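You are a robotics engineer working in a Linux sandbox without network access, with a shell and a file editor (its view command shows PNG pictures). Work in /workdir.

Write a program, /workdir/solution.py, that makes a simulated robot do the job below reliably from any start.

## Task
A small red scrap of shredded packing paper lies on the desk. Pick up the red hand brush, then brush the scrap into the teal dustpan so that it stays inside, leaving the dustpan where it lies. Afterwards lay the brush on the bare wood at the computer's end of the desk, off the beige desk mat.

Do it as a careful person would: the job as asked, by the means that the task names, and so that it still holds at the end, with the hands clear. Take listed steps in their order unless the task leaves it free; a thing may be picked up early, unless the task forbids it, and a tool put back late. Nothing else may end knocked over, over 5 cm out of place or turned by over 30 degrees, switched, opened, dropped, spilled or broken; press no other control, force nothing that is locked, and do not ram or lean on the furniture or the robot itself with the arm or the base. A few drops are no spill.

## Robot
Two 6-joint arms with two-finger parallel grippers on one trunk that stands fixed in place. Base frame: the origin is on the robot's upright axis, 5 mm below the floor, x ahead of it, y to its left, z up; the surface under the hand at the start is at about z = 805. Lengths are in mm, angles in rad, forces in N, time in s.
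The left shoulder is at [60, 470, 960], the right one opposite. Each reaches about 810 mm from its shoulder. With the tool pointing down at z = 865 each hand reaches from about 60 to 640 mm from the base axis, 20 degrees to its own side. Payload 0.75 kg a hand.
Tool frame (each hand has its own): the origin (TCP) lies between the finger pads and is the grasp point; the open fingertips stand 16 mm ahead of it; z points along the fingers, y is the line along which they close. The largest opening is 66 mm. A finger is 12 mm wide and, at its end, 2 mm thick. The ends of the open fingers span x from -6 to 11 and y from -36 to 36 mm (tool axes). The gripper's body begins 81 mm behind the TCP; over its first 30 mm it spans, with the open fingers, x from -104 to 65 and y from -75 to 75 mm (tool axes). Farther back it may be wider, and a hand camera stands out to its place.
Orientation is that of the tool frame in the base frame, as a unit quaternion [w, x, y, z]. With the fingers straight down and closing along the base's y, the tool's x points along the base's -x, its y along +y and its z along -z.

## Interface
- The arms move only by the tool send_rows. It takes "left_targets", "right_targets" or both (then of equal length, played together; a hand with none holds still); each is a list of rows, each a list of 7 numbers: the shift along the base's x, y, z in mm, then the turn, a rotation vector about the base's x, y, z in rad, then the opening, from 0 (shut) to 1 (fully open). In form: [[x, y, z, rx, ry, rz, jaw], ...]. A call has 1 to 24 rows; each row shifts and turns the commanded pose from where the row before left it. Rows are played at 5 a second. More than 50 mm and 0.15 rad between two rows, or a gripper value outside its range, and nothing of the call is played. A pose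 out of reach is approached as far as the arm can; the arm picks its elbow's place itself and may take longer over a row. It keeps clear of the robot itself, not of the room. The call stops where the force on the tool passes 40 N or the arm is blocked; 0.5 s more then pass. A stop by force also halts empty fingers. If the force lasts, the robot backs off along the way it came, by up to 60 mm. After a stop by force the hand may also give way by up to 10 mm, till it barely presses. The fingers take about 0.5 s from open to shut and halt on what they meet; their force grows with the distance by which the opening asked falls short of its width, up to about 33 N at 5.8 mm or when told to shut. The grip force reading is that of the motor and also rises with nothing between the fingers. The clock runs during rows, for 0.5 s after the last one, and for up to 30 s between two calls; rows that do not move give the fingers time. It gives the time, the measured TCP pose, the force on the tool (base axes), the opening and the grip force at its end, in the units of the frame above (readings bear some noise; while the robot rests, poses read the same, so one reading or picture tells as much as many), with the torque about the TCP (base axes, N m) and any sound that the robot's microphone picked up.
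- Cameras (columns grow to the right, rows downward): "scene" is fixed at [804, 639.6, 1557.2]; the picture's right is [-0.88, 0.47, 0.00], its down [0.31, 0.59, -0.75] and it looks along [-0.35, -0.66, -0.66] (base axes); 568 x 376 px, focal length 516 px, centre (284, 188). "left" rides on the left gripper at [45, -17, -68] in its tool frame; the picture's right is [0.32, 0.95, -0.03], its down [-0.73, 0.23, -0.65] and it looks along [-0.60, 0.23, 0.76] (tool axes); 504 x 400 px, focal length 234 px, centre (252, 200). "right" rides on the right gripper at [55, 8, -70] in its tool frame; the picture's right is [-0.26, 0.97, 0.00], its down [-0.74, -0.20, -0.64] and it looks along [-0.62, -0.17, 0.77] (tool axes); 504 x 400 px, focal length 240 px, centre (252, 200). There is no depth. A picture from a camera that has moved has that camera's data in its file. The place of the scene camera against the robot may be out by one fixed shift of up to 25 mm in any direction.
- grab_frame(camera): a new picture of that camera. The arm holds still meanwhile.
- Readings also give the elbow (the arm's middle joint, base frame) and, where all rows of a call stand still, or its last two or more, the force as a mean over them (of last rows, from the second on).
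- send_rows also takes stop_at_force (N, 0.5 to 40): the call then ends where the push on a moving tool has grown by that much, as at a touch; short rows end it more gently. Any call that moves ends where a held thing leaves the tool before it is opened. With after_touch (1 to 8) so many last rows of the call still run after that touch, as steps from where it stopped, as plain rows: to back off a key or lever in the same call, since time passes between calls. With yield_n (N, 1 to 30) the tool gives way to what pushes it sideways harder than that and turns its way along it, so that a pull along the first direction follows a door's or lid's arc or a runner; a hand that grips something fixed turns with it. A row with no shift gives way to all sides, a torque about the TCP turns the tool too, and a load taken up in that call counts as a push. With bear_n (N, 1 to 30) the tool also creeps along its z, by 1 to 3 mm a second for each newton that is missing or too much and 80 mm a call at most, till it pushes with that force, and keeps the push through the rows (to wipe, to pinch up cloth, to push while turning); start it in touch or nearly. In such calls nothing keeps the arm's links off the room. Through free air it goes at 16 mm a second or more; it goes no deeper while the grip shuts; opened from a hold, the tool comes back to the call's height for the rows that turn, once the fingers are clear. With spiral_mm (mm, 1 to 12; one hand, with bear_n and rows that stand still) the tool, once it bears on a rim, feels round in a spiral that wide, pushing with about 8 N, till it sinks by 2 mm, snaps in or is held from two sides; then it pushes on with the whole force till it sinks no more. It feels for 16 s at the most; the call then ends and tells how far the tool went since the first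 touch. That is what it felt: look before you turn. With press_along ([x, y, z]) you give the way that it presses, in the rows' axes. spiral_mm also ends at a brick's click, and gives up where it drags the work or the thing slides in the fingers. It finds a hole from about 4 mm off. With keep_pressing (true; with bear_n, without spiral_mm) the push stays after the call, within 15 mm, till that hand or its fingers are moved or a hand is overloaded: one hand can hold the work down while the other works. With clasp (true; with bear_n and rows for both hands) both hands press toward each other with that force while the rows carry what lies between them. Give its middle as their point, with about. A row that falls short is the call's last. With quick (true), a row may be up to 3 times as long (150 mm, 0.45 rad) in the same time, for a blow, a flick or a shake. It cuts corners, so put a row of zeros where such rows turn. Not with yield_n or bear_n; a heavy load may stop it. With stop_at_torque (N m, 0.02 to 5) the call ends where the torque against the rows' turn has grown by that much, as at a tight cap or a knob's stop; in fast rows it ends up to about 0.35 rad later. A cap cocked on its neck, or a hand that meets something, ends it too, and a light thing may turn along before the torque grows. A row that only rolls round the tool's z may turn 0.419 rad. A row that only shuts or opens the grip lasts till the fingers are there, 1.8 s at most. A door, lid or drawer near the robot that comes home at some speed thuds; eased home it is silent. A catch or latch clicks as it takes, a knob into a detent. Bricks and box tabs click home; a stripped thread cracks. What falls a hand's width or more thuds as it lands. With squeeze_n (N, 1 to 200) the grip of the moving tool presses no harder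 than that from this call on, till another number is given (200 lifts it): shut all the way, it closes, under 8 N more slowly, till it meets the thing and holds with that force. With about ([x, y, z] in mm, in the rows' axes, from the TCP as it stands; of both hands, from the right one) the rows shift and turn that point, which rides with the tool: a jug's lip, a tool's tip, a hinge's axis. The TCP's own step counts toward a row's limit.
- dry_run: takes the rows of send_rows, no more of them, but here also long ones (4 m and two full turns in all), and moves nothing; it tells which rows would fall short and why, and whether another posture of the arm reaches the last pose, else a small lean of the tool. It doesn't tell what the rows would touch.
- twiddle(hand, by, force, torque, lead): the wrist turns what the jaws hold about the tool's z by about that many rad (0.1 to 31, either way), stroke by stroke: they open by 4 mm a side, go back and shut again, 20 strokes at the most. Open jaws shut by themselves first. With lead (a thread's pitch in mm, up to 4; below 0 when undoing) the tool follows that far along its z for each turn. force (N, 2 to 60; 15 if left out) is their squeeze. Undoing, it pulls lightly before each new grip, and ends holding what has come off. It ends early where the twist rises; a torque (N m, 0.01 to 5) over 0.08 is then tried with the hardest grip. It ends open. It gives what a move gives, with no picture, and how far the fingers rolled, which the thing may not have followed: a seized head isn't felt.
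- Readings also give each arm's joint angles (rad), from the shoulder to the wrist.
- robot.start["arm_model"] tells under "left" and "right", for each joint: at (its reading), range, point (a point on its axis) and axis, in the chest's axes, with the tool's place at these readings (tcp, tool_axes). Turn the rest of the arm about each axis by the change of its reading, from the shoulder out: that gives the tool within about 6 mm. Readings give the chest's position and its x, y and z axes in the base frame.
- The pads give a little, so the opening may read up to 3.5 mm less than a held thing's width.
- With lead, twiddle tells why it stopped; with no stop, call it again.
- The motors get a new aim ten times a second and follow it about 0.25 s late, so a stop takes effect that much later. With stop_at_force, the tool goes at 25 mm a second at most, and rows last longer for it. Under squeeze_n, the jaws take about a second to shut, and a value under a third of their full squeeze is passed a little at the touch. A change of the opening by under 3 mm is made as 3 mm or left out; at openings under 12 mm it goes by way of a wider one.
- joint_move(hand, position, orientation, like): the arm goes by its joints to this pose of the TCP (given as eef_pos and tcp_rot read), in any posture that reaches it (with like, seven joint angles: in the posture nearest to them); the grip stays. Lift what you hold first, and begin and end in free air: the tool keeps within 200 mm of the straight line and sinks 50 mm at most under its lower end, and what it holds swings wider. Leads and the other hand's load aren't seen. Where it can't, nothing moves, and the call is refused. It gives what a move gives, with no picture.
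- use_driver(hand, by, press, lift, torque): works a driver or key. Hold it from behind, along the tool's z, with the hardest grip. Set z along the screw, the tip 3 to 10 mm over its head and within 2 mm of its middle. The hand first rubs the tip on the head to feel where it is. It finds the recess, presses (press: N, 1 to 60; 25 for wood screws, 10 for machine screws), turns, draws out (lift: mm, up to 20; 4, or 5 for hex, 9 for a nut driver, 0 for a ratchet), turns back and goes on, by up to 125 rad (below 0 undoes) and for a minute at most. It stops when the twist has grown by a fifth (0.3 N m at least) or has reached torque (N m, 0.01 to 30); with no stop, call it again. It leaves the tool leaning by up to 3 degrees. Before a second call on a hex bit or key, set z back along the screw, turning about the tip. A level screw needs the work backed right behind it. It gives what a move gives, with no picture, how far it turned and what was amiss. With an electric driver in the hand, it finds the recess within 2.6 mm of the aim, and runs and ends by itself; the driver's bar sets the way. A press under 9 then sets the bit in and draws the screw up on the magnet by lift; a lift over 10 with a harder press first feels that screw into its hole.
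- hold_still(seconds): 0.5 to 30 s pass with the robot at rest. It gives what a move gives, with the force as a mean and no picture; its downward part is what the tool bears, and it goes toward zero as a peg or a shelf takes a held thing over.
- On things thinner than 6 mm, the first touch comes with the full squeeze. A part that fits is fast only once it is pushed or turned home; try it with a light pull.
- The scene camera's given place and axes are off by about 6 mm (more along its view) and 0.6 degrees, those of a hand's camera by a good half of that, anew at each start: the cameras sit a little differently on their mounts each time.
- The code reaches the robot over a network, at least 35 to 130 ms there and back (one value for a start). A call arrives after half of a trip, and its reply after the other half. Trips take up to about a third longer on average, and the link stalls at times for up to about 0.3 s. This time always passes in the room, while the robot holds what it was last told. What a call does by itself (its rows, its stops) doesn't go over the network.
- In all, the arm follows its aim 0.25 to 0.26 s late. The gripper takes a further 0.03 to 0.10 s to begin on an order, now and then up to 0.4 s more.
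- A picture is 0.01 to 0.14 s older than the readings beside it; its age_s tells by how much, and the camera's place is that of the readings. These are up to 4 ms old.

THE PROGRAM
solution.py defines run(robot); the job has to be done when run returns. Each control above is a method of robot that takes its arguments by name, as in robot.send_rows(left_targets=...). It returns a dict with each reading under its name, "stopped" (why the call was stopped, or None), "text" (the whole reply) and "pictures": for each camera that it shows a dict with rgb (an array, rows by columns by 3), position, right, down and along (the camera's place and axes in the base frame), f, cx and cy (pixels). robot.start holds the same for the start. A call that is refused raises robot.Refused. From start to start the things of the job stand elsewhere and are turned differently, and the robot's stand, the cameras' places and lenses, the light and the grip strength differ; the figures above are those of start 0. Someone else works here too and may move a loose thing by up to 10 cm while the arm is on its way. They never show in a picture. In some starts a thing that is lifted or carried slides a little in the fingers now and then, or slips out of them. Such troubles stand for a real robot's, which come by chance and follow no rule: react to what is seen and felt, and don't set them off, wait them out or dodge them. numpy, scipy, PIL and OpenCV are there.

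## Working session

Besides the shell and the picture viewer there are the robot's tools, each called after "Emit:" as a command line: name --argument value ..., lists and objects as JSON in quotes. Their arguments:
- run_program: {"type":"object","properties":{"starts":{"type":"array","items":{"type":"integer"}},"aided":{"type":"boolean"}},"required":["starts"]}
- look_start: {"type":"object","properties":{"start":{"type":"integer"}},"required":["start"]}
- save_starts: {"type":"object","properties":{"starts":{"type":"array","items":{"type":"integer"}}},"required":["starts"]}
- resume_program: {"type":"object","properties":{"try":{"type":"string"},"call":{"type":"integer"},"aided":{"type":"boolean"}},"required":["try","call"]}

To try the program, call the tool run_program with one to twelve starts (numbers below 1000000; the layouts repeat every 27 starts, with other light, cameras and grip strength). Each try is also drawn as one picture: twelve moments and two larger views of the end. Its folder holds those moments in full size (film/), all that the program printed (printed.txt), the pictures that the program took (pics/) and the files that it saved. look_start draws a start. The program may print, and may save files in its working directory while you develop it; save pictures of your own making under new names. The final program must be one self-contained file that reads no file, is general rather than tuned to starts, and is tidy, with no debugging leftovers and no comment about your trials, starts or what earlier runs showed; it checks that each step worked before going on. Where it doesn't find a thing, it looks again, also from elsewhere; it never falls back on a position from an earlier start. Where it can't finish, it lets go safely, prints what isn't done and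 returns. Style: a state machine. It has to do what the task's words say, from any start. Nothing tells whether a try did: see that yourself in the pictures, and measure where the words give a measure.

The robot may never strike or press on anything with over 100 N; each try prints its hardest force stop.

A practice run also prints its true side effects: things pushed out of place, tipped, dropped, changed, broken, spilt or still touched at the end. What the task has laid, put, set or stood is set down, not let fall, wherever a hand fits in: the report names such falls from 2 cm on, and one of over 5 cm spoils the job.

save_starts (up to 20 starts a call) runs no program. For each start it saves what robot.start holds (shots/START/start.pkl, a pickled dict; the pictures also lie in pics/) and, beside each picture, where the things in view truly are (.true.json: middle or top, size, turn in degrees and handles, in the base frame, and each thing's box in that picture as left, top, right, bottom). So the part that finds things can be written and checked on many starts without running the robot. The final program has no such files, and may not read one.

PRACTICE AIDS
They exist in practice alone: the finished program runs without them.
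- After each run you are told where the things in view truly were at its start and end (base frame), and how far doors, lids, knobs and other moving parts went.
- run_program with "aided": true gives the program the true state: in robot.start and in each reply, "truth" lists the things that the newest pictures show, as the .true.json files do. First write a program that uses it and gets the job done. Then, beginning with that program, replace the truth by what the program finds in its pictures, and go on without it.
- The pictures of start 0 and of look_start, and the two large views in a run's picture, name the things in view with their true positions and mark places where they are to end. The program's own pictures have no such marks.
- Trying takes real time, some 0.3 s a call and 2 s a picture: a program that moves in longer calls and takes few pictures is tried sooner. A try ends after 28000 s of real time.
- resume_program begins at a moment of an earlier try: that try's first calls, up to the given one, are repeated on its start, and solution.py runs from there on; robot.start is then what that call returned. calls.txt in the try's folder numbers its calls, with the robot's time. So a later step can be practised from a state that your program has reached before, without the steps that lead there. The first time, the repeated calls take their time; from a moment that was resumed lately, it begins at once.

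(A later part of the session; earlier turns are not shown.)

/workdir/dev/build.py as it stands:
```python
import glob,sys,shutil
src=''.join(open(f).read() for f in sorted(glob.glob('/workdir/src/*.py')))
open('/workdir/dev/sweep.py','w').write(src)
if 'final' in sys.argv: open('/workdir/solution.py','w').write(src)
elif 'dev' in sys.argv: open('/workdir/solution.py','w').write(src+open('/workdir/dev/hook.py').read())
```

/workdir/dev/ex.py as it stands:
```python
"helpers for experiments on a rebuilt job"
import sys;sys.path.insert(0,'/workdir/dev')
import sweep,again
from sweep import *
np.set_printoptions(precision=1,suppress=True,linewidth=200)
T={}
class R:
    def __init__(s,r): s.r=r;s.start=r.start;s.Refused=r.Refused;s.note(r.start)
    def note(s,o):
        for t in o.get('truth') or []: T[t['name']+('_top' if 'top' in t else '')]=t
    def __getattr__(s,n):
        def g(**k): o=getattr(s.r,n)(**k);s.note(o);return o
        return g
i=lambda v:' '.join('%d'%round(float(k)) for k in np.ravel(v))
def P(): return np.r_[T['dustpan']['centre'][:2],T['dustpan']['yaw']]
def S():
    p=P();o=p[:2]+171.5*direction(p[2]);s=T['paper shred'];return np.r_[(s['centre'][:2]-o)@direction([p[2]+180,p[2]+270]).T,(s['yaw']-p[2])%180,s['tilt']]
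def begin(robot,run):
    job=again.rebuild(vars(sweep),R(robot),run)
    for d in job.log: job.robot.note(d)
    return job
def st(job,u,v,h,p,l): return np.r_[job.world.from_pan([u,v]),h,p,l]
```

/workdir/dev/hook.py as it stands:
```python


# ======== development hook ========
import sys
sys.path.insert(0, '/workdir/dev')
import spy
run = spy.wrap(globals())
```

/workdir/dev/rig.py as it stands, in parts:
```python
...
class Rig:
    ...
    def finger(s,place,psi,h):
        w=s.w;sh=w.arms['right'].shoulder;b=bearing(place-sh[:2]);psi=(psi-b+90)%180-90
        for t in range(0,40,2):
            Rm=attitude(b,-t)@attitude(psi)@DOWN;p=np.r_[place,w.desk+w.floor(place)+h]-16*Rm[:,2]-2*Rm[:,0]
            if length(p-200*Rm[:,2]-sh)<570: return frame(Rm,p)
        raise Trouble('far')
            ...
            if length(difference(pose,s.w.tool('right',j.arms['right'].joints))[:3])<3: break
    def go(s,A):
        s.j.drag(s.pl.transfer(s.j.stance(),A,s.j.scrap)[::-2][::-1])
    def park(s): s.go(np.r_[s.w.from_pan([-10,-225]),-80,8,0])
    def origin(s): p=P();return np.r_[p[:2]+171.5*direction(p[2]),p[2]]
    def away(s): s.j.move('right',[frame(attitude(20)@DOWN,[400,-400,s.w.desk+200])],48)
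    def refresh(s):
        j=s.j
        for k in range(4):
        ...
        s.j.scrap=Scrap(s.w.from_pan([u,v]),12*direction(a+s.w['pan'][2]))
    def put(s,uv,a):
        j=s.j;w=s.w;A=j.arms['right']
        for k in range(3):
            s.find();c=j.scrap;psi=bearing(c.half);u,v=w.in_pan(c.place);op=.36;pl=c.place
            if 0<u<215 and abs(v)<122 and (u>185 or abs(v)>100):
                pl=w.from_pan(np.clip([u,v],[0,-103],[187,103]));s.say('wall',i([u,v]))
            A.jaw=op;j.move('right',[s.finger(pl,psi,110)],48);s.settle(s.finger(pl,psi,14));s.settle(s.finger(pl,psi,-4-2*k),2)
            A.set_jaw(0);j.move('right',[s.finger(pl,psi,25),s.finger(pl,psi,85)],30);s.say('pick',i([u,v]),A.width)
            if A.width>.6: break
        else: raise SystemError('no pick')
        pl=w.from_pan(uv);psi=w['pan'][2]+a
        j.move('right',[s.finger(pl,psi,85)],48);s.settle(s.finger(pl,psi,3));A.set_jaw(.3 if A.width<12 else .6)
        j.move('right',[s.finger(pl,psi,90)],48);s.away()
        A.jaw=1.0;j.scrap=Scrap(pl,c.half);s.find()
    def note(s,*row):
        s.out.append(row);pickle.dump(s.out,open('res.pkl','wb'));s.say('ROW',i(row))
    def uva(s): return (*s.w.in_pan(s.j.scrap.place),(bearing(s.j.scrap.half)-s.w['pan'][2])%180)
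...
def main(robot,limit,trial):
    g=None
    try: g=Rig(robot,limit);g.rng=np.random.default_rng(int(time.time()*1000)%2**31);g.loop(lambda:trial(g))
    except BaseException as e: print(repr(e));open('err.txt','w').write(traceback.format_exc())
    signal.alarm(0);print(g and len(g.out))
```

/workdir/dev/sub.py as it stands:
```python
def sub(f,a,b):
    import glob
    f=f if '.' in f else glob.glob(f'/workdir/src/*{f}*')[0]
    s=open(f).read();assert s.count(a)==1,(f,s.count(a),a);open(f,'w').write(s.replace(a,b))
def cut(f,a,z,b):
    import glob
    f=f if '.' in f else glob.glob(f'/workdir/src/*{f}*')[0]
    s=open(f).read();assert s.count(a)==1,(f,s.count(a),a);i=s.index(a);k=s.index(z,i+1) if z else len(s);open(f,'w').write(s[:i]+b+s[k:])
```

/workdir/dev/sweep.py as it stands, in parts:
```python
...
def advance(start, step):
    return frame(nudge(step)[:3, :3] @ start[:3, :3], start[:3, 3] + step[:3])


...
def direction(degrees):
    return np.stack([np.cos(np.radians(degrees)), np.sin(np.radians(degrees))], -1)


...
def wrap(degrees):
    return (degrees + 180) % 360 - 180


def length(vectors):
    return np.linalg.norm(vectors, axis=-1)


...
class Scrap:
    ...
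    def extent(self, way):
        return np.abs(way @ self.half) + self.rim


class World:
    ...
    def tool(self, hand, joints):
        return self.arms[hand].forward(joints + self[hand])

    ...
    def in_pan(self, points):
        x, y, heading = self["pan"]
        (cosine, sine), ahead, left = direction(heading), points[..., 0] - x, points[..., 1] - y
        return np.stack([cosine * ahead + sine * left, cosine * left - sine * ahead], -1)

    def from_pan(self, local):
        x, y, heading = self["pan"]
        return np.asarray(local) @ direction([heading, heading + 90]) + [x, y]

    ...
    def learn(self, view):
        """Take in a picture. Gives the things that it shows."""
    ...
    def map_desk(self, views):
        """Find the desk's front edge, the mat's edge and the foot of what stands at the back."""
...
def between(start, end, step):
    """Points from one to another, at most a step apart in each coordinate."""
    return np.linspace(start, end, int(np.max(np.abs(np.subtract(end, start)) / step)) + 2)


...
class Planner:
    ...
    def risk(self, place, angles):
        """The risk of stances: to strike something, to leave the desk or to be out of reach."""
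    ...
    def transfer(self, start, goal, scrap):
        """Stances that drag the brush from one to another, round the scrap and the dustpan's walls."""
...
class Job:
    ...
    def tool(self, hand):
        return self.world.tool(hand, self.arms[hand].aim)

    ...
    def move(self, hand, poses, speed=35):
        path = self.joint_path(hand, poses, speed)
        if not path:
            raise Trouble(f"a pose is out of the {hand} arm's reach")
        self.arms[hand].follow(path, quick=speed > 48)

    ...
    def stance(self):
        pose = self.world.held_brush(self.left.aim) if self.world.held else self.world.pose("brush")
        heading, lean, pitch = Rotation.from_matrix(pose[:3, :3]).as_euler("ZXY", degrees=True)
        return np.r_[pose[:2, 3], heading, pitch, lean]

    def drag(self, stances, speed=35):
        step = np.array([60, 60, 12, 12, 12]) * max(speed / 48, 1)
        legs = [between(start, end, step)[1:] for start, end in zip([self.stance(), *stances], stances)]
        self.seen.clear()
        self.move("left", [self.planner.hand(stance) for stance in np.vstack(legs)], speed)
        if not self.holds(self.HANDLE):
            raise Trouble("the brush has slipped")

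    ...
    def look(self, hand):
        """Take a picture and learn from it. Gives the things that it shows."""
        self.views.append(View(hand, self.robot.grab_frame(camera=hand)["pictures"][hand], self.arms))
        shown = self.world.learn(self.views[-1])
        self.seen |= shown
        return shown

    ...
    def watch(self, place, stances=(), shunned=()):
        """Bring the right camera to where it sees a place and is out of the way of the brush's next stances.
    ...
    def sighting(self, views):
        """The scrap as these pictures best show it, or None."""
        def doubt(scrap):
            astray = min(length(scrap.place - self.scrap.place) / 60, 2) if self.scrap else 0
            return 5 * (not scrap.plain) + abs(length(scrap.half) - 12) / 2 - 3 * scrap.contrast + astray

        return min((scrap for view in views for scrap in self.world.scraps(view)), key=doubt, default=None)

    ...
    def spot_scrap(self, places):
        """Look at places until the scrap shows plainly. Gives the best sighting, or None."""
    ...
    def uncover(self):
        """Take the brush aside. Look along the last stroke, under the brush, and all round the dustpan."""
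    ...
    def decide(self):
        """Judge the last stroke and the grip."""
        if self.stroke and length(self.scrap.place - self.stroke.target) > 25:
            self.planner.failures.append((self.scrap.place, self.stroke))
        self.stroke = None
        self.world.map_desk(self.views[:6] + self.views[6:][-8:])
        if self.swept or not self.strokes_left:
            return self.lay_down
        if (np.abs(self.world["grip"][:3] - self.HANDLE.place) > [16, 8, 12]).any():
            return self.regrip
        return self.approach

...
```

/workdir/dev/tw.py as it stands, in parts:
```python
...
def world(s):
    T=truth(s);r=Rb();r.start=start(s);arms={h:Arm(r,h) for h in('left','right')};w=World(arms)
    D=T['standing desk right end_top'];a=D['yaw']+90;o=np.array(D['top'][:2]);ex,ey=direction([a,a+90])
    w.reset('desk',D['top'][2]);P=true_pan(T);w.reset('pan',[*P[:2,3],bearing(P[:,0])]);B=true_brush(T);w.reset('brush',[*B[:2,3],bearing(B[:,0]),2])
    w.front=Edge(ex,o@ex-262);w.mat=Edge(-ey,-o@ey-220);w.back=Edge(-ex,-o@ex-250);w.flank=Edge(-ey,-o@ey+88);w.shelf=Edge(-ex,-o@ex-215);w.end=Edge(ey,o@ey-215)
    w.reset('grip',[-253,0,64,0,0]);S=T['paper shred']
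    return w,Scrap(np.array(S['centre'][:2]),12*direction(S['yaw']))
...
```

View /workdir/runs/041_start46/film.png

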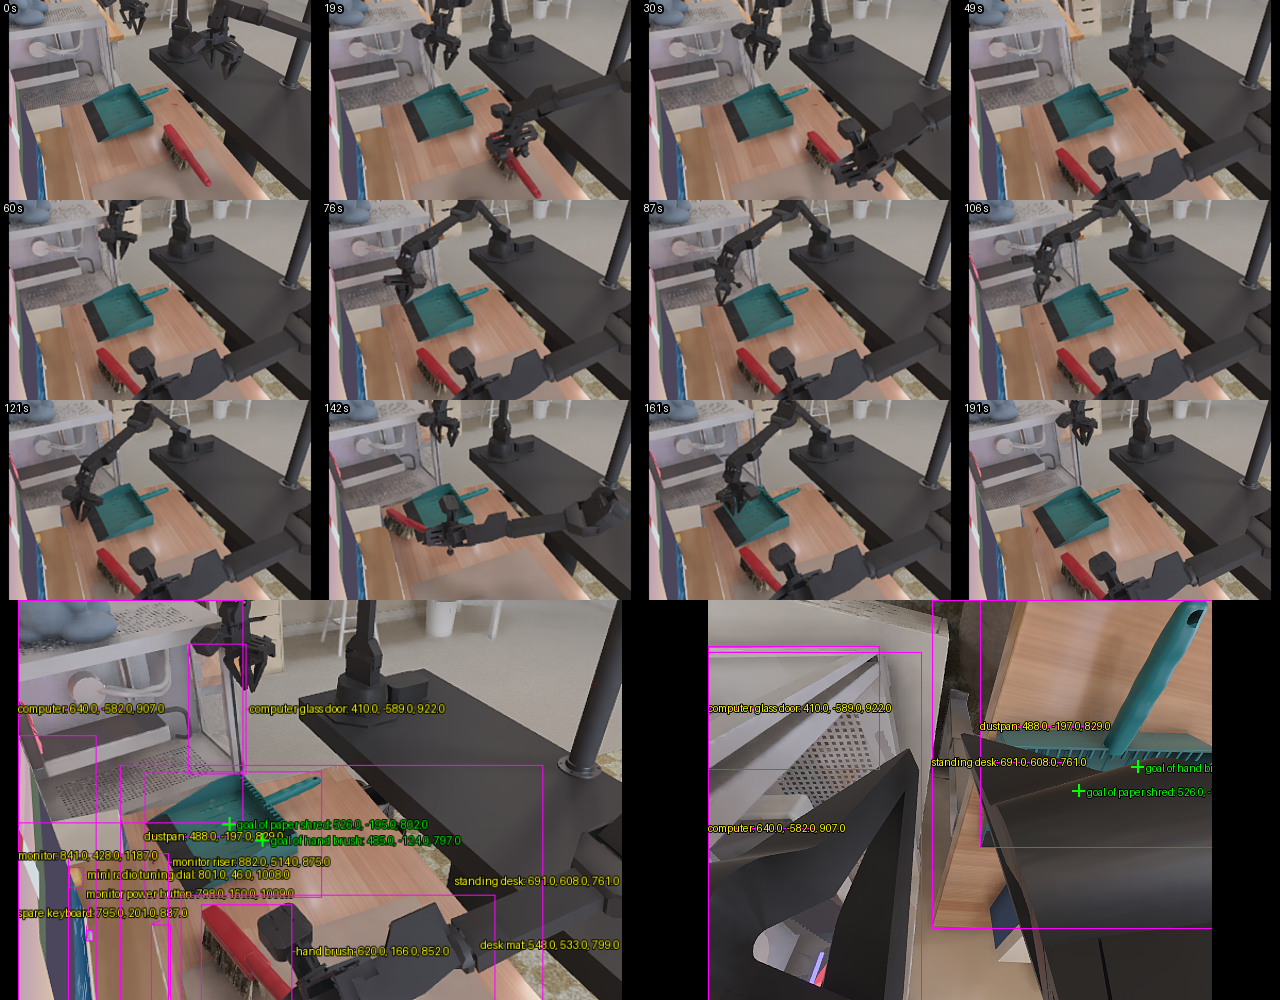

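```bash
cd /workdir; for d in runs/031_* runs/032_* runs/040_* runs/041_*; do echo $d $(date -r $d/solution.py +%T) $(date -r $d/printed.txt +%T) $(date -r $d +%T) $(tail -n1 $d/calls.txt); done
```

```text
runs/031_start56 12:47:24 13:58:09 13:58:40 519 1059.0 s send_rows
runs/031_start58 12:48:14 13:00:09 13:00:20 103 200.1 s grab_frame
runs/031_start59 12:47:26 12:58:43 12:58:55 86 188.6 s grab_frame
runs/031_start60 12:48:25 12:53:37 12:53:47 56 104.7 s grab_frame
runs/031_start65 12:48:22 13:02:34 13:02:46 131 243.6 s grab_frame
runs/031_start66 12:47:26 13:22:01 13:22:21 320 525.2 s send_rows
runs/031_start70 12:47:16 13:25:29 13:25:50 334 597.0 s send_rows
runs/031_start78 12:48:23 13:11:47 13:12:05 282 508.4 s send_rows
runs/032_start56 14:04:07 14:17:21 14:17:33 100 218.8 s grab_frame
runs/032_start67 14:04:29 14:24:00 14:24:13 154 315.1 s grab_frame
runs/032_start70 14:04:16 14:19:11 14:19:24 128 247.8 s grab_frame
runs/032_start78 14:04:18 14:20:52 14:21:06 156 270.7 s send_rows
runs/040_start19 23:45:26 23:54:14 23:55:26 75 123.5 s grab_frame
runs/040_start46 23:45:27 23:55:16 23:56:28 94 134.5 s grab_frame
runs/041_start100 23:58:45 00:09:44 00:11:25 107 137.6 s send_rows
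runs/041_start19 23:58:24 00:02:34 00:03:31 54 71.1 s send_rows
runs/041_start46 23:58:24 00:15:04 00:16:43 122 190.8 s send_rows
runs/041_start73 23:58:40 00:02:23 00:03:28 58 72.6 s send_rows
```

```bash
cd /workdir; python - <<'E'
import sys;sys.path.insert(0,'dev')
from sub import *
sub('job','''        shown = self.world.learn(self.views[-1])
''','''        del self.views[6:-10]
        shown = self.world.learn(self.views[-1])
''')
sub('job','self.world.map_desk(self.views[:6] + self.views[6:][-8:])','self.world.map_desk(self.views)')
f='dev/rig.py'
cut(f,"    def go(s,A):","    def put(s","""    def go(s,A):
        path=s.pl.transfer(s.j.stance(),A,s.j.scrap)[::-3][::-1];s.j.watch(s.j.scrap.place,path);s.j.drag(path,48)
    def park(s):
        if s.w.in_pan(s.j.stance())[1]>-200: s.go(np.r_[s.w.from_pan([-10,-225]),-80,8,0])
    def find(s):
        j=s.j;j.scrap=j.spot_scrap([j.scrap.place]*2+[s.w.from_pan([150,30]),s.w.from_pan([0,30])]) or (j.uncover() and j.scrap)
""")
sub(f,"            s.find();c=j.scrap;","            c=j.scrap;")
sub(f,"-4-2*k","-7-2*k")
sub(f,"            if A.width>.6: break\n","            if A.width>.6: break\n            j.move('right',[advance(j.tool('right'),np.r_[-60,0,130,0,0,0])],48);s.find()\n")
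sub(f,"j.move('right',[s.finger(pl,psi,90)],48);s.away()","j.move('right',[s.finger(pl,psi,60),advance(s.finger(pl,psi,60),np.r_[-90,-30,140,0,0,0])],48)")
sub(f,"psi=(psi-b+90)%180-90","psi=(psi-b+110)%180-110")
sub(f,"bad<4","bad<6")
E
python dev/build.py
cat > solution.py <<'E'
import sys;sys.path.insert(0,'/workdir/dev')
from rig import *
def trial(g):
    j,w,pl,rng=g.j,g.w,g.pl,g.rng
    u,v,a0=g.uva();g.age+=1
    if not(-40<u<0 and -20<v<60) or g.age>3:
        if u<250: g.park()
        g.age=0;g.put([rng.choice([-14,-25]),rng.uniform(-10,25)],rng.uniform(-80,80))
    s=j.scrap.place;u,v,a0=g.uva();kind=rng.choice([0,1,2],p=[.72,.14,.14]);t0=S()[3]
    for n in range(500):
        l=rng.choice([-10,5,22,35]);p,a=[(3,-30),(5,-22),(5,-40),(10,-18),(15,-12)][rng.integers(5)];h=rng.uniform(-92,-40);phi=rng.uniform(70,115);ru=24
        if kind==1: l=22
        if kind==2: l=0;p=rng.choice([20,32]);a=-12;h=rng.uniform(-35,0);phi=rng.uniform(160,185);ru=32
        way=direction(h-phi);t=s-a*direction(h);c=way@direction(w['pan'][2]);d=(62-u)/max(c,.1)
        A=np.r_[t-way*(ru+j.scrap.extent(way)),h,p,l];B=np.r_[t+d*way,h,p,l];K=np.linspace(A,B,4)
        if c>.55 and pl.risk(K[:,:2],K[:,2:]).max()<2.5: break
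    else: return
    pace=rng.choice([10,20,38]);path=between(A,B,pace)
    if kind==1: path[:,4]=np.interp(w.in_pan(path[:,:2]+a*direction(h))[:,0],[-5,35],[22,-15])
    g.go(A);p0=w['pan'].copy()
    j.drag(path[1:],48);j.scrap=Scrap(s+way*d,j.scrap.half);j.look('right')
    sc=j.sighting(j.views[-1:]) or j.spot_scrap([j.scrap.place,s])
    if not sc: j.drag([np.r_[B[:2]-25*way,B[2],p+10,-10]],20);sc=j.spot_scrap([j.scrap.place,w.from_pan([190,60]),j.scrap.place])
    if sc: j.scrap=sc
    g.note(kind,pace,l,p,a,h-wrap(p0[2]-180),phi,u,v,a0,t0,*(g.uva() if sc else (999,0,0)),length((w['pan']-p0)[:2]))
    if not sc: g.find()
def run(robot): main(robot,1600,trial)
E
```

```text
(no output)
```

Emit:
run_program --starts '[19,46,73,100,127,154,181,208]' --aided true

```text
start 19: the program ran to its end; ended at 355 s after 212 calls; force stops 2, the hardest at 59 N; side effects: hand brush is still touched; picture: runs/042_start19/film.png
truly, at the start (base frame, mm): hand brush middle [418.0, 144.0, 839.0], turned -95.0 degrees; paper shred middle [282.0, -150.0, 799.0], turned -43.0 degrees; dustpan top [494.0, -204.0, 802.0], turned -2.0 degrees; standing desk right end top [485.0, -123.0, 797.0], turned -95.0 degrees; computer glass door middle [447.0, -511.0, 922.0], turned to 0.0 degrees (shut 0.0, open 100.0); dustpan middle [456.0, -203.0, 829.0], turned -2.0 degrees; desk sitting height button middle [210.0, -203.0, 734.0], slid to -0.0 (shut 0.0, open 2.0); desk down button middle [213.0, -174.0, 734.0], slid to -0.0 (shut 0.0, open 2.0); computer middle [674.0, -551.0, 907.0], turned -95.0 degrees; mouse middle [580.0, 251.0, 820.0], turned -107.0 degrees
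truly, at the end (base frame, mm): 
truly, parts that move: computer glass door turns from 0 (shut) to 100 (open) degrees: 0 at the start, 0 to 0 on the way, 0 at the end; desk sitting height button slides from 0 (shut) to 2 (open) mm: -0 at the start, -0 to -0 on the way, -0 at the end; desk down button slides from 0 (shut) to 2 (open) mm: -0 at the start, -0 to -0 on the way, -0 at the end; desk keyboard enter key slides from 0 (shut) to 4 (open) mm: -0 at the start, -0 to -0 on the way, -0 at the end; desk keyboard backslash key slides from 0 (shut) to 4 (open) mm: -0 at the start, -0 to -0 on the way, -0 at the end; desk keyboard backspace key slides from 0 (shut) to 4 (open) mm: -0 at the start, -0 to -0 on the way, -0 at the end; mini radio tuning dial turns from 0 (shut) to 270 (open) degrees: 0 at the start, 0 to 0 on the way, 0 at the end; desk keyboard menu key slides from 0 (shut) to 4 (open) mm: -0 at the start, -0 to -0 on the way, -0 at the end
9

start 46: the program ran to its end; ended at 150 s after 100 calls; force stops 0; side effects: hand brush is still touched; picture: runs/042_start46/film.png
truly, at the start (base frame, mm): hand brush middle [418.0, 144.0, 839.0], turned -95.0 degrees; paper shred middle [282.0, -150.0, 799.0], turned -43.0 degrees; dustpan top [494.0, -204.0, 802.0], turned -2.0 degrees; standing desk right end top [485.0, -124.0, 797.0], turned -95.0 degrees; computer glass door middle [447.0, -511.0, 922.0], turned to 0.0 degrees (shut 0.0, open 100.0); dustpan middle [456.0, -203.0, 829.0], turned -2.0 degrees; mouse middle [580.0, 251.0, 820.0], turned -107.0 degrees; elephant plush middle [744.0, -524.0, 1233.0]
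truly, at the end (base frame, mm): hand brush middle [613.0, 156.0, 849.0], turned -84.0 degrees; paper shred middle [707.0, -191.0, 799.0], turned 106.0 degrees; dustpan top [535.0, -181.0, 803.0], turned 16.0 degrees; standing desk right end top [485.0, -124.0, 798.0], turned -95.0 degrees; mouse middle [617.0, 221.0, 821.0], turned -95.0 degrees; mouse scroll wheel middle [646.0, 212.0, 828.0], turned to -0.0 degrees (shut 0.0, open 360.0); spare keyboard middle [795.0, 201.0, 887.0], turned -95.0 degrees; monitor power button middle [798.0, 150.0, 1009.0], slid to -0.0 (shut 0.0, open 2.0); dustpan middle [499.0, -191.0, 829.0], turned 16.0 degrees; desk mat middle [548.0, 534.0, 799.0], turned -95.0 degrees; scrunchie middle [804.0, 482.0, 969.0]; computer glass door middle [447.0, -511.0, 922.0], turned to 0.0 degrees (shut 0.0, open 100.0); mini radio tuning dial middle [801.0, 46.0, 1009.0], turned to 0.0 degrees (shut 0.0, open 270.0); mini radio middle [843.0, 66.0, 994.0], turned -95.0 degrees; standing desk middle [691.0, 608.0, 761.0], slid to 0.5 (shut 0.0, open 220.0); toadstool figure middle [838.0, 66.0, 1097.0], turned -75.0 degrees
truly, parts that move: computer glass door turns from 0 (shut) to 100 (open) degrees: 0 at the start, 0 to 0 on the way, 0 at the end; desk keyboard second shift key slides from 0 (shut) to 4 (open) mm: -0 at the start, -0 to -0 on the way, -0 at the end; monitor power button slides from 0 (shut) to 2 (open) mm: -0 at the start, -0 to -0 on the way, -0 at the end; desk keyboard enter key slides from 0 (shut) to 4 (open) mm: -0 at the start, -0 to -0 on the way, -0 at the end; desk keyboard backslash key slides from 0 (shut) to 4 (open) mm: -0 at the start, -0 to -0 on the way, -0 at the end; desk keyboard backspace key slides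 from 0 (shut) to 4 (open) mm: -0 at the start, -0 to -0 on the way, -0 at the end; mini radio tuning dial turns from 0 (shut) to 270 (open) degrees: 0 at the start, 0 to 0 on the way, 0 at the end; desk keyboard close-bracket key slides from 0 (shut) to 4 (open) mm: -0 at the start, -0 to -0 on the way, -0 at the end
3

start 73: the program ran to its end; ended at 341 s after 217 calls; force stops 2, the hardest at 59 N; side effects: dustpan was pushed out of place; mouse was pushed out of place; hand brush is still touched; picture: runs/042_start73/film.png
truly, at the start (base frame, mm): hand brush middle [418.0, 144.0, 839.0], turned -95.0 degrees; dustpan top [494.0, -204.0, 802.0], turned -2.0 degrees; standing desk right end top [485.0, -123.0, 797.0], turned -95.0 degrees; dustpan middle [456.0, -203.0, 829.0], turned -2.0 degrees; computer glass door middle [447.0, -511.0, 922.0], turned to 0.0 degrees (shut 0.0, open 100.0); mouse middle [580.0, 251.0, 820.0], turned -107.0 degrees
truly, at the end (base frame, mm): 
truly, parts that move: computer glass door turns from 0 (shut) to 100 (open) degrees: 0 at the start, 0 to 0 on the way, 0 at the end; desk keyboard function key slides from 0 (shut) to 4 (open) mm: -0 at the start, -0 to -0 on the way, -0 at the end; monitor power button slides from 0 (shut) to 2 (open) mm: -0 at the start, -0 to -0 on the way, -0 at the end; desk keyboard second alt key slides from 0 (shut) to 4 (open) mm: -0 at the start, -0 to -0 on the way, -0 at the end; mini radio tuning dial turns from 0 (shut) to 270 (open) degrees: 0 at the start, 0 to 0 on the way, 0 at the end; desk keyboard comma key slides from 0 (shut) to 4 (open) mm: -0 at the start, -0 to -0 on the way, -0 at the end; desk keyboard m key slides from 0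 (shut) to 4 (open) mm: -0 at the start, -0 to -0 on the way, -0 at the end; desk keyboard menu key slides from 0 (shut) to 4 (open) mm: -0 at the start, -0 to -0 on the way, -0 at the end
6

start 100: the program ran to its end; ended at 76 s after 66 calls; force stops 5, the hardest at 64 N; side effects: hand brush is still touched; picture: runs/042_start100/film.png
truly, at the start (base frame, mm): hand brush middle [418.0, 144.0, 839.0], turned -95.0 degrees; paper shred middle [282.0, -150.0, 799.0], turned -43.0 degrees; dustpan top [494.0, -204.0, 802.0], turned -2.0 degrees; standing desk right end top [485.0, -124.0, 797.0], turned -95.0 degrees; dustpan middle [456.0, -203.0, 829.0], turned -2.0 degrees; computer glass door middle [447.0, -511.0, 922.0], turned to 0.0 degrees (shut 0.0, open 100.0); mouse middle [580.0, 251.0, 820.0], turned -107.0 degrees; desk keyboard second control key middle [583.0, 398.0, 827.0], slid to -0.0 (shut 0.0, open 4.0)
truly, at the end (base frame, mm): hand brush middle [419.0, 175.0, 860.0], turned -95.0 degrees; dustpan top [494.0, -204.0, 803.0], turned -2.0 degrees; standing desk right end top [485.0, -124.0, 798.0], turned -95.0 degrees; mouse middle [580.0, 251.0, 821.0], turned -107.0 degrees; mouse scroll wheel middle [607.0, 236.0, 828.0], turned to 0.0 degrees (shut 0.0, open 360.0); desk keyboard second control key middle [583.0, 398.0, 827.0], slid to -0.0 (shut 0.0, open 4.0); dustpan middle [456.0, -203.0, 829.0], turned -2.0 degrees; desk keyboard second shift key middle [603.0, 411.0, 827.0], slid to -0.0 (shut 0.0, open 4.0); desk keyboard enter key middle [621.0, 406.0, 827.0], slid to -0.0 (shut 0.0, open 4.0); desk keyboard backslash key middle [640.0, 397.0, 827.0], slid to -0.0 (shut 0.0, open 4.0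); desk keyboard close-bracket key middle [641.0, 421.0, 827.0], slid to -0.0 (shut 0.0, open 4.0); desk keyboard backspace key middle [659.0, 401.0, 828.0], slid to -0.0 (shut 0.0, open 4.0); wrist rest middle [488.0, 534.0, 810.0], turned -93.0 degrees; desk keyboard equals key middle [661.0, 430.0, 828.0], slid to -0.0 (shut 0.0, open 4.0); desk mat middle [548.0, 533.0, 799.0], turned -95.0 degrees; desk keyboard minus key middle [662.0, 449.0, 828.0], slid to -0.0 (shut 0.0, open 4.0)
truly, parts that move: computer glass door turns from 0 (shut) to 100 (open) degrees: 0 at the start, 0 to 0 on the way, 0 at the end; desk keyboard second control key slides from 0 (shut) to 4 (open) mm: -0 at the start, -0 to -0 on the way, -0 at the end; desk keyboard second shift key slides from 0 (shut) to 4 (open) mm: -0 at the start, -0 to -0 on the way, -0 at the end; desk keyboard enter key slides from 0 (shut) to 4 (open) mm: -0 at the start, -0 to -0 on the way, -0 at the end; desk keyboard function key slides from 0 (shut) to 4 (open) mm: -0 at the start, -0 to -0 on the way, -0 at the end; desk keyboard slash key slides from 0 (shut) to 4 (open) mm: -0 at the start, -0 to -0 on the way, -0 at the end; desk keyboard quote key slides from 0 (shut) to 4 (open) mm: -0 at the start, -0 to -0 on the way, -0 at the end; desk keyboard close-bracket key slides from 0 (shut) to 4 (open) mm: -0 at the start, -0 to -0 on the way, -0 at the end
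0

start 127: the program ran to its end; ended at 73 s after 65 calls; force stops 6, the hardest at 60 N; side effects: hand brush is still touched; desk is still touched; picture: runs/042_start127/film.png
truly, at the start (base frame, mm): hand brush middle [418.0, 144.0, 839.0], turned -95.0 degrees; paper shred middle [282.0, -150.0, 799.0], turned -43.0 degrees; dustpan top [494.0, -204.0, 802.0], turned -2.0 degrees; dustpan middle [456.0, -203.0, 829.0], turned -2.0 degrees; computer glass door middle [447.0, -511.0, 922.0], turned to 0.0 degrees (shut 0.0, open 100.0); mouse middle [580.0, 251.0, 820.0], turned -107.0 degrees
truly, at the end (base frame, mm): hand brush middle [421.0, 177.0, 862.0], turned -95.0 degrees; paper shred middle [280.0, -148.0, 799.0], turned -43.0 degrees; dustpan top [494.0, -204.0, 802.0], turned -2.0 degrees; standing desk right end top [485.0, -124.0, 798.0], turned -95.0 degrees; mouse middle [580.0, 251.0, 821.0], turned -107.0 degrees; mouse scroll wheel middle [607.0, 236.0, 828.0], turned to -0.0 degrees (shut 0.0, open 360.0); dustpan middle [456.0, -203.0, 829.0], turned -2.0 degrees; desk mat middle [548.0, 533.0, 799.0], turned -95.0 degrees; spare keyboard middle [795.0, 201.0, 887.0], turned -95.0 degrees; computer glass door middle [447.0, -511.0, 922.0], turned to 0.0 degrees (shut 0.0, open 100.0); standing desk middle [691.0, 608.0, 761.0], slid to 0.5 (shut 0.0, open 220.0)
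truly, parts that move: computer glass door turns from 0 (shut) to 100 (open) degrees: 0 at the start, 0 to 0 on the way, 0 at the end; desk keyboard menu key slides from 0 (shut) to 4 (open) mm: -0 at the start, -0 to -0 on the way, -0 at the end; desk keyboard function key slides from 0 (shut) to 4 (open) mm: -0 at the start, -0 to -0 on the way, -0 at the end; desk keyboard slash key slides from 0 (shut) to 4 (open) mm: -0 at the start, -0 to -0 on the way, -0 at the end; desk keyboard second alt key slides from 0 (shut) to 4 (open) mm: -0 at the start, -0 to -0 on the way, -0 at the end; desk keyboard period key slides from 0 (shut) to 4 (open) mm: -0 at the start, -0 to -0 on the way, -0 at the end; desk keyboard comma key slides from 0 (shut) to 4 (open) mm: -0 at the start, -0 to -0 on the way, -0 at the end; desk keyboard l key slides from 0 (shut) to 4 (open) mm: -0 at the start, -0 to -0 on the way, -0 at the end
0

start 154: the program ran to its end; ended at 82 s after 76 calls; force stops 6, the hardest at 55 N; side effects: hand brush is still touched; picture: runs/042_start154/film.png
truly, at the start (base frame, mm): hand brush middle [418.0, 144.0, 839.0], turned -95.0 degrees; paper shred middle [282.0, -150.0, 799.0], turned -43.0 degrees; dustpan top [494.0, -204.0, 802.0], turned -2.0 degrees; standing desk right end top [485.0, -124.0, 797.0], turned -95.0 degrees; dustpan middle [456.0, -203.0, 829.0], turned -2.0 degrees; computer glass door middle [447.0, -511.0, 922.0], turned to 0.0 degrees (shut 0.0, open 100.0); mouse middle [580.0, 251.0, 820.0], turned -107.0 degrees; computer middle [674.0, -552.0, 907.0], turned -95.0 degrees
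truly, at the end (base frame, mm): hand brush middle [421.0, 170.0, 862.0], turned -96.0 degrees; paper shred middle [282.0, -146.0, 799.0], turned -43.0 degrees; dustpan top [494.0, -204.0, 802.0], turned -2.0 degrees; standing desk right end top [485.0, -124.0, 798.0], turned -95.0 degrees; desk up button middle [216.0, -145.0, 735.0], slid to -0.0 (shut 0.0, open 2.0); mouse middle [580.0, 251.0, 821.0], turned -107.0 degrees; mouse scroll wheel middle [607.0, 236.0, 828.0], turned to -0.0 degrees (shut 0.0, open 360.0); dustpan middle [456.0, -203.0, 829.0], turned -2.0 degrees; desk keyboard second shift key middle [603.0, 411.0, 827.0], slid to -0.0 (shut 0.0, open 4.0); desk keyboard enter key middle [621.0, 406.0, 827.0], slid to -0.0 (shut 0.0, open 4.0); desk keyboard backslash key middle [640.0, 397.0, 827.0], slid to -0.0 (shut 0.0, open 4.0); desk keyboard backspace key middle [659.0, 401.0, 828.0], slid to -0.0 (shut 0.0, open 4.0); wrist rest middle [488.0, 534.0, 810.0], turned -93.0 degrees; desk mat middle [548.0, 533.0, 799.0], turned -95.0 degrees; desk keyboard space key middle [590.0, 540.0, 827.0], slid to -0.0 (shut 0.0, open 4.0); desk keyboard middle [628.0, 527.0, 810.0], turned -93.0 degrees
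truly, parts that move: computer glass door turns from 0 (shut) to 100 (open) degrees: 0 at the start, 0 to 0 on the way, 0 at the end; desk keyboard menu key slides from 0 (shut) to 4 (open) mm: -0 at the start, -0 to -0 on the way, -0 at the end; desk keyboard second shift key slides from 0 (shut) to 4 (open) mm: -0 at the start, -0 to -0 on the way, -0 at the end; desk keyboard backslash key slides from 0 (shut) to 4 (open) mm: -0 at the start, -0 to -0 on the way, -0 at the end; desk keyboard function key slides from 0 (shut) to 4 (open) mm: -0 at the start, -0 to -0 on the way, -0 at the end; desk keyboard slash key slides from 0 (shut) to 4 (open) mm: -0 at the start, -0 to -0 on the way, -0 at the end; desk keyboard backspace key slides from 0 (shut) to 4 (open) mm: -0 at the start, -0 to -0 on the way, -0 at the end; desk keyboard quote key slides from 0 (shut) to 4 (open) mm: -0 at the start, -0 to -0 on the way, -0 at the end
0

start 181: the program ran to its end; ended at 378 s after 235 calls; force stops 2, the hardest at 45 N; side effects: dustpan was pushed out of place; hand brush is still touched; picture: runs/042_start181/film.png
truly, at the start (base frame, mm): hand brush middle [418.0, 144.0, 839.0], turned -95.0 degrees; dustpan top [494.0, -204.0, 802.0], turned -2.0 degrees; standing desk right end top [485.0, -123.0, 797.0], turned -95.0 degrees; computer glass door middle [447.0, -511.0, 922.0], turned to 0.0 degrees (shut 0.0, open 100.0); dustpan middle [456.0, -203.0, 829.0], turned -2.0 degrees; mouse middle [580.0, 251.0, 820.0], turned -107.0 degrees; computer middle [674.0, -551.0, 907.0], turned -95.0 degrees; elephant plush middle [744.0, -524.0, 1233.0]
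truly, at the end (base frame, mm): hand brush middle [562.0, 127.0, 845.0], turned -59.0 degrees; paper shred middle [565.0, -242.0, 799.0], turned 52.0 degrees; dustpan top [376.0, -316.0, 802.0], turned 158.0 degrees; standing desk right end top [485.0, -123.0, 797.0], turned -95.0 degrees; mouse middle [621.0, 242.0, 820.0], turned -96.0 degrees; mouse scroll wheel middle [650.0, 232.0, 827.0], turned to -0.0 degrees (shut 0.0, open 360.0); spare keyboard middle [795.0, 201.0, 887.0], turned -95.0 degrees; dustpan middle [411.0, -330.0, 829.0], turned 158.0 degrees; desk mat middle [548.0, 534.0, 799.0], turned -95.0 degrees; mini radio tuning dial middle [801.0, 46.0, 1008.0], turned to 0.0 degrees (shut 0.0, open 270.0); computer glass door middle [447.0, -511.0, 922.0], turned to 0.0 degrees (shut 0.0, open 100.0); keycap box middle [821.0, -132.0, 851.0], turned 85.0 degrees; toadstool figure middle [838.0, 67.0, 1097.0], turned -75.0 degrees; standing desk middle [691.0, 608.0, 761.0], slid to -0.0 (shut 0.0, open 220.0)
truly, parts that move: computer glass door turns from 0 (shut) to 100 (open) degrees: 0 at the start, 0 to 0 on the way, 0 at the end; desk keyboard menu key slides from 0 (shut) to 4 (open) mm: -0 at the start, -0 to -0 on the way, -0 at the end; desk keyboard function key slides from 0 (shut) to 4 (open) mm: -0 at the start, -0 to -0 on the way, -0 at the end; desk keyboard slash key slides from 0 (shut) to 4 (open) mm: -0 at the start, -0 to -0 on the way, -0 at the end; desk keyboard period key slides from 0 (shut) to 4 (open) mm: -0 at the start, -0 to -0 on the way, -0 at the end; mini radio tuning dial turns from 0 (shut) to 270 (open) degrees: 0 at the start, 0 to 0 on the way, 0 at the end; desk keyboard comma key slides from 0 (shut)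 to 4 (open) mm: -0 at the start, -0 to -0 on the way, -0 at the end; desk keyboard l key slides from 0 (shut) to 4 (open) mm: -0 at the start, -0 to -0 on the way, -0 at the end
SystemError('watchdog')
7

start 208: the program ran to its end; ended at 72 s after 64 calls; force stops 6, the hardest at 69 N; side effects: hand brush is still touched; desk is still touched; picture: runs/042_start208/film.png
truly, at the start (base frame, mm): hand brush middle [418.0, 144.0, 839.0], turned -95.0 degrees; paper shred middle [282.0, -150.0, 799.0], turned -43.0 degrees; dustpan top [494.0, -204.0, 802.0], turned -2.0 degrees; standing desk right end top [485.0, -124.0, 797.0], turned -95.0 degrees; dustpan middle [456.0, -203.0, 829.0], turned -2.0 degrees; computer glass door middle [447.0, -511.0, 922.0], turned to 0.0 degrees (shut 0.0, open 100.0); mouse middle [580.0, 251.0, 820.0], turned -107.0 degrees; mouse scroll wheel middle [607.0, 236.0, 827.0], turned to -0.0 degrees (shut 0.0, open 360.0)
truly, at the end (base frame, mm): hand brush middle [421.0, 173.0, 862.0], turned -96.0 degrees; paper shred middle [280.0, -150.0, 799.0], turned -42.0 degrees; dustpan top [494.0, -204.0, 802.0], turned -2.0 degrees; standing desk right end top [485.0, -124.0, 798.0], turned -95.0 degrees; mouse middle [580.0, 251.0, 821.0], turned -107.0 degrees; mouse scroll wheel middle [607.0, 236.0, 828.0], turned to 0.0 degrees (shut 0.0, open 360.0); desk keyboard second control key middle [583.0, 398.0, 827.0], slid to -0.0 (shut 0.0, open 4.0); dustpan middle [456.0, -203.0, 829.0], turned -2.0 degrees; desk keyboard menu key middle [584.0, 422.0, 827.0], slid to -0.0 (shut 0.0, open 4.0); desk keyboard second shift key middle [603.0, 411.0, 827.0], slid to -0.0 (shut 0.0,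 open 4.0); desk keyboard function key middle [585.0, 446.0, 827.0], slid to -0.0 (shut 0.0, open 4.0); desk keyboard enter key middle [621.0, 406.0, 827.0], slid to -0.0 (shut 0.0, open 4.0); desk keyboard backslash key middle [640.0, 397.0, 827.0], slid to -0.0 (shut 0.0, open 4.0); desk keyboard slash key middle [604.0, 447.0, 827.0], slid to -0.0 (shut 0.0, open 4.0); desk keyboard second alt key middle [587.0, 469.0, 827.0], slid to -0.0 (shut 0.0, open 4.0); desk keyboard quote key middle [623.0, 436.0, 827.0], slid to -0.0 (shut 0.0, open 4.0)
truly, parts that move: computer glass door turns from 0 (shut) to 100 (open) degrees: 0 at the start, 0 to 0 on the way, 0 at the end; mouse scroll wheel turns from 0 (shut) to 360 (open) degrees: -0 at the start, -0 to -0 on the way, 0 at the end; desk keyboard second control key slides from 0 (shut) to 4 (open) mm: -0 at the start, -0 to -0 on the way, -0 at the end; desk keyboard menu key slides from 0 (shut) to 4 (open) mm: -0 at the start, -0 to -0 on the way, -0 at the end; desk keyboard second shift key slides from 0 (shut) to 4 (open) mm: -0 at the start, -0 to -0 on the way, -0 at the end; desk keyboard enter key slides from 0 (shut) to 4 (open) mm: -0 at the start, -0 to -0 on the way, -0 at the end; desk keyboard backslash key slides from 0 (shut) to 4 (open) mm: -0 at the start, -0 to -0 on the way, -0 at the end; desk keyboard function key slides from 0 (shut) to 4 (open) mm: -0 at the start, -0 to -0 on the way, -0 at the end
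0
```

```bash
cd /workdir; echo run: kind,pace,l,p,a,h,phi, u,v,a0,t0 u,v,a,dp; grep ROW runs/042_*/rig.txt | sed 's/.*start//; s/.rig.txt:ROW//' | sort -k2,2n -k4,4n -k7,7n; tail -qn 1 runs/042_*/err.txt; grep -h Trouble: runs/042_*/rig.txt | cut -c1-60 | sort | uniq -c
```

```text
run: kind,pace,l,p,a,h,phi, u,v,a0,t0 u,v,a,dp
181 0 20 -10 15 -12 -73 96 100 -34 83 0 143 -4 82 1
19 0 38 -10 10 -18 -55 103 -12 6 56 0 -11 8 56 0
73 0 10 5 15 -12 -83 73 -14 -2 120 90 999 0 0 55
73 0 38 5 5 -40 -80 96 -2 16 89 180 -18 3 86 51
73 0 38 5 5 -22 -78 82 -1 15 89 180 -2 16 89 1
19 0 38 5 15 -12 -70 115 -2 32 127 180 999 0 0 5
19 0 20 5 10 -18 -69 83 -31 -1 49 0 -12 6 56 1
19 0 10 5 3 -30 -63 107 -5 0 130 180 270 76 167 0
19 0 38 5 5 -40 -56 101 -1 37 131 180 -2 32 127 23
181 0 10 5 15 -12 -51 106 -33 -5 154 0 -5 -6 153 0
181 0 20 22 3 -30 -69 94 -17 3 25 1 79 35 23 1
181 0 38 22 5 -40 -64 112 -5 -6 153 0 79 -4 154 0
46 0 20 22 5 -22 -64 90 -7 31 7 177 74 74 24 5
73 0 38 22 3 -30 -58 107 -30 -8 78 0 999 0 0 42
46 0 20 22 15 -12 -52 92 -32 15 174 180 -25 19 173 0
181 0 20 22 10 -18 -46 102 -20 -12 53 0 999 0 0 0
19 0 10 35 15 -12 -81 96 -23 10 82 180 -13 18 91 1
181 0 10 35 10 -18 -68 81 -22 -3 162 0 110 65 125 1
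73 0 20 35 5 -40 -66 93 -13 4 37 180 -1 15 89 1
19 0 20 35 5 -22 -57 86 -24 15 139 0 -1 37 131 0
181 0 10 35 10 -18 -55 101 -30 -1 4 0 999 0 0 0
46 0 10 35 10 -18 -50 114 -25 19 173 180 -77 -5 105 0
19 1 20 22 15 -12 -69 112 -11 8 56 0 999 0 0 2
73 1 20 22 10 -18 -56 104 -37 1 165 180 292 44 173 1
19 1 10 22 3 -30 -53 95 -15 -7 161 163 203 -231 31 1
SystemError: watchdog
      6 sweep.Trouble: far
     28 sweep.Trouble: stopped in row 1 (right hand): the force on t
      1 sweep.Trouble: stopped in row 12 (right hand): the held thin
      1 sweep.Trouble: stopped in row 4 (right hand): the force on t
      1 sweep.Trouble: stopped in row 7 (right hand): the held thing
```

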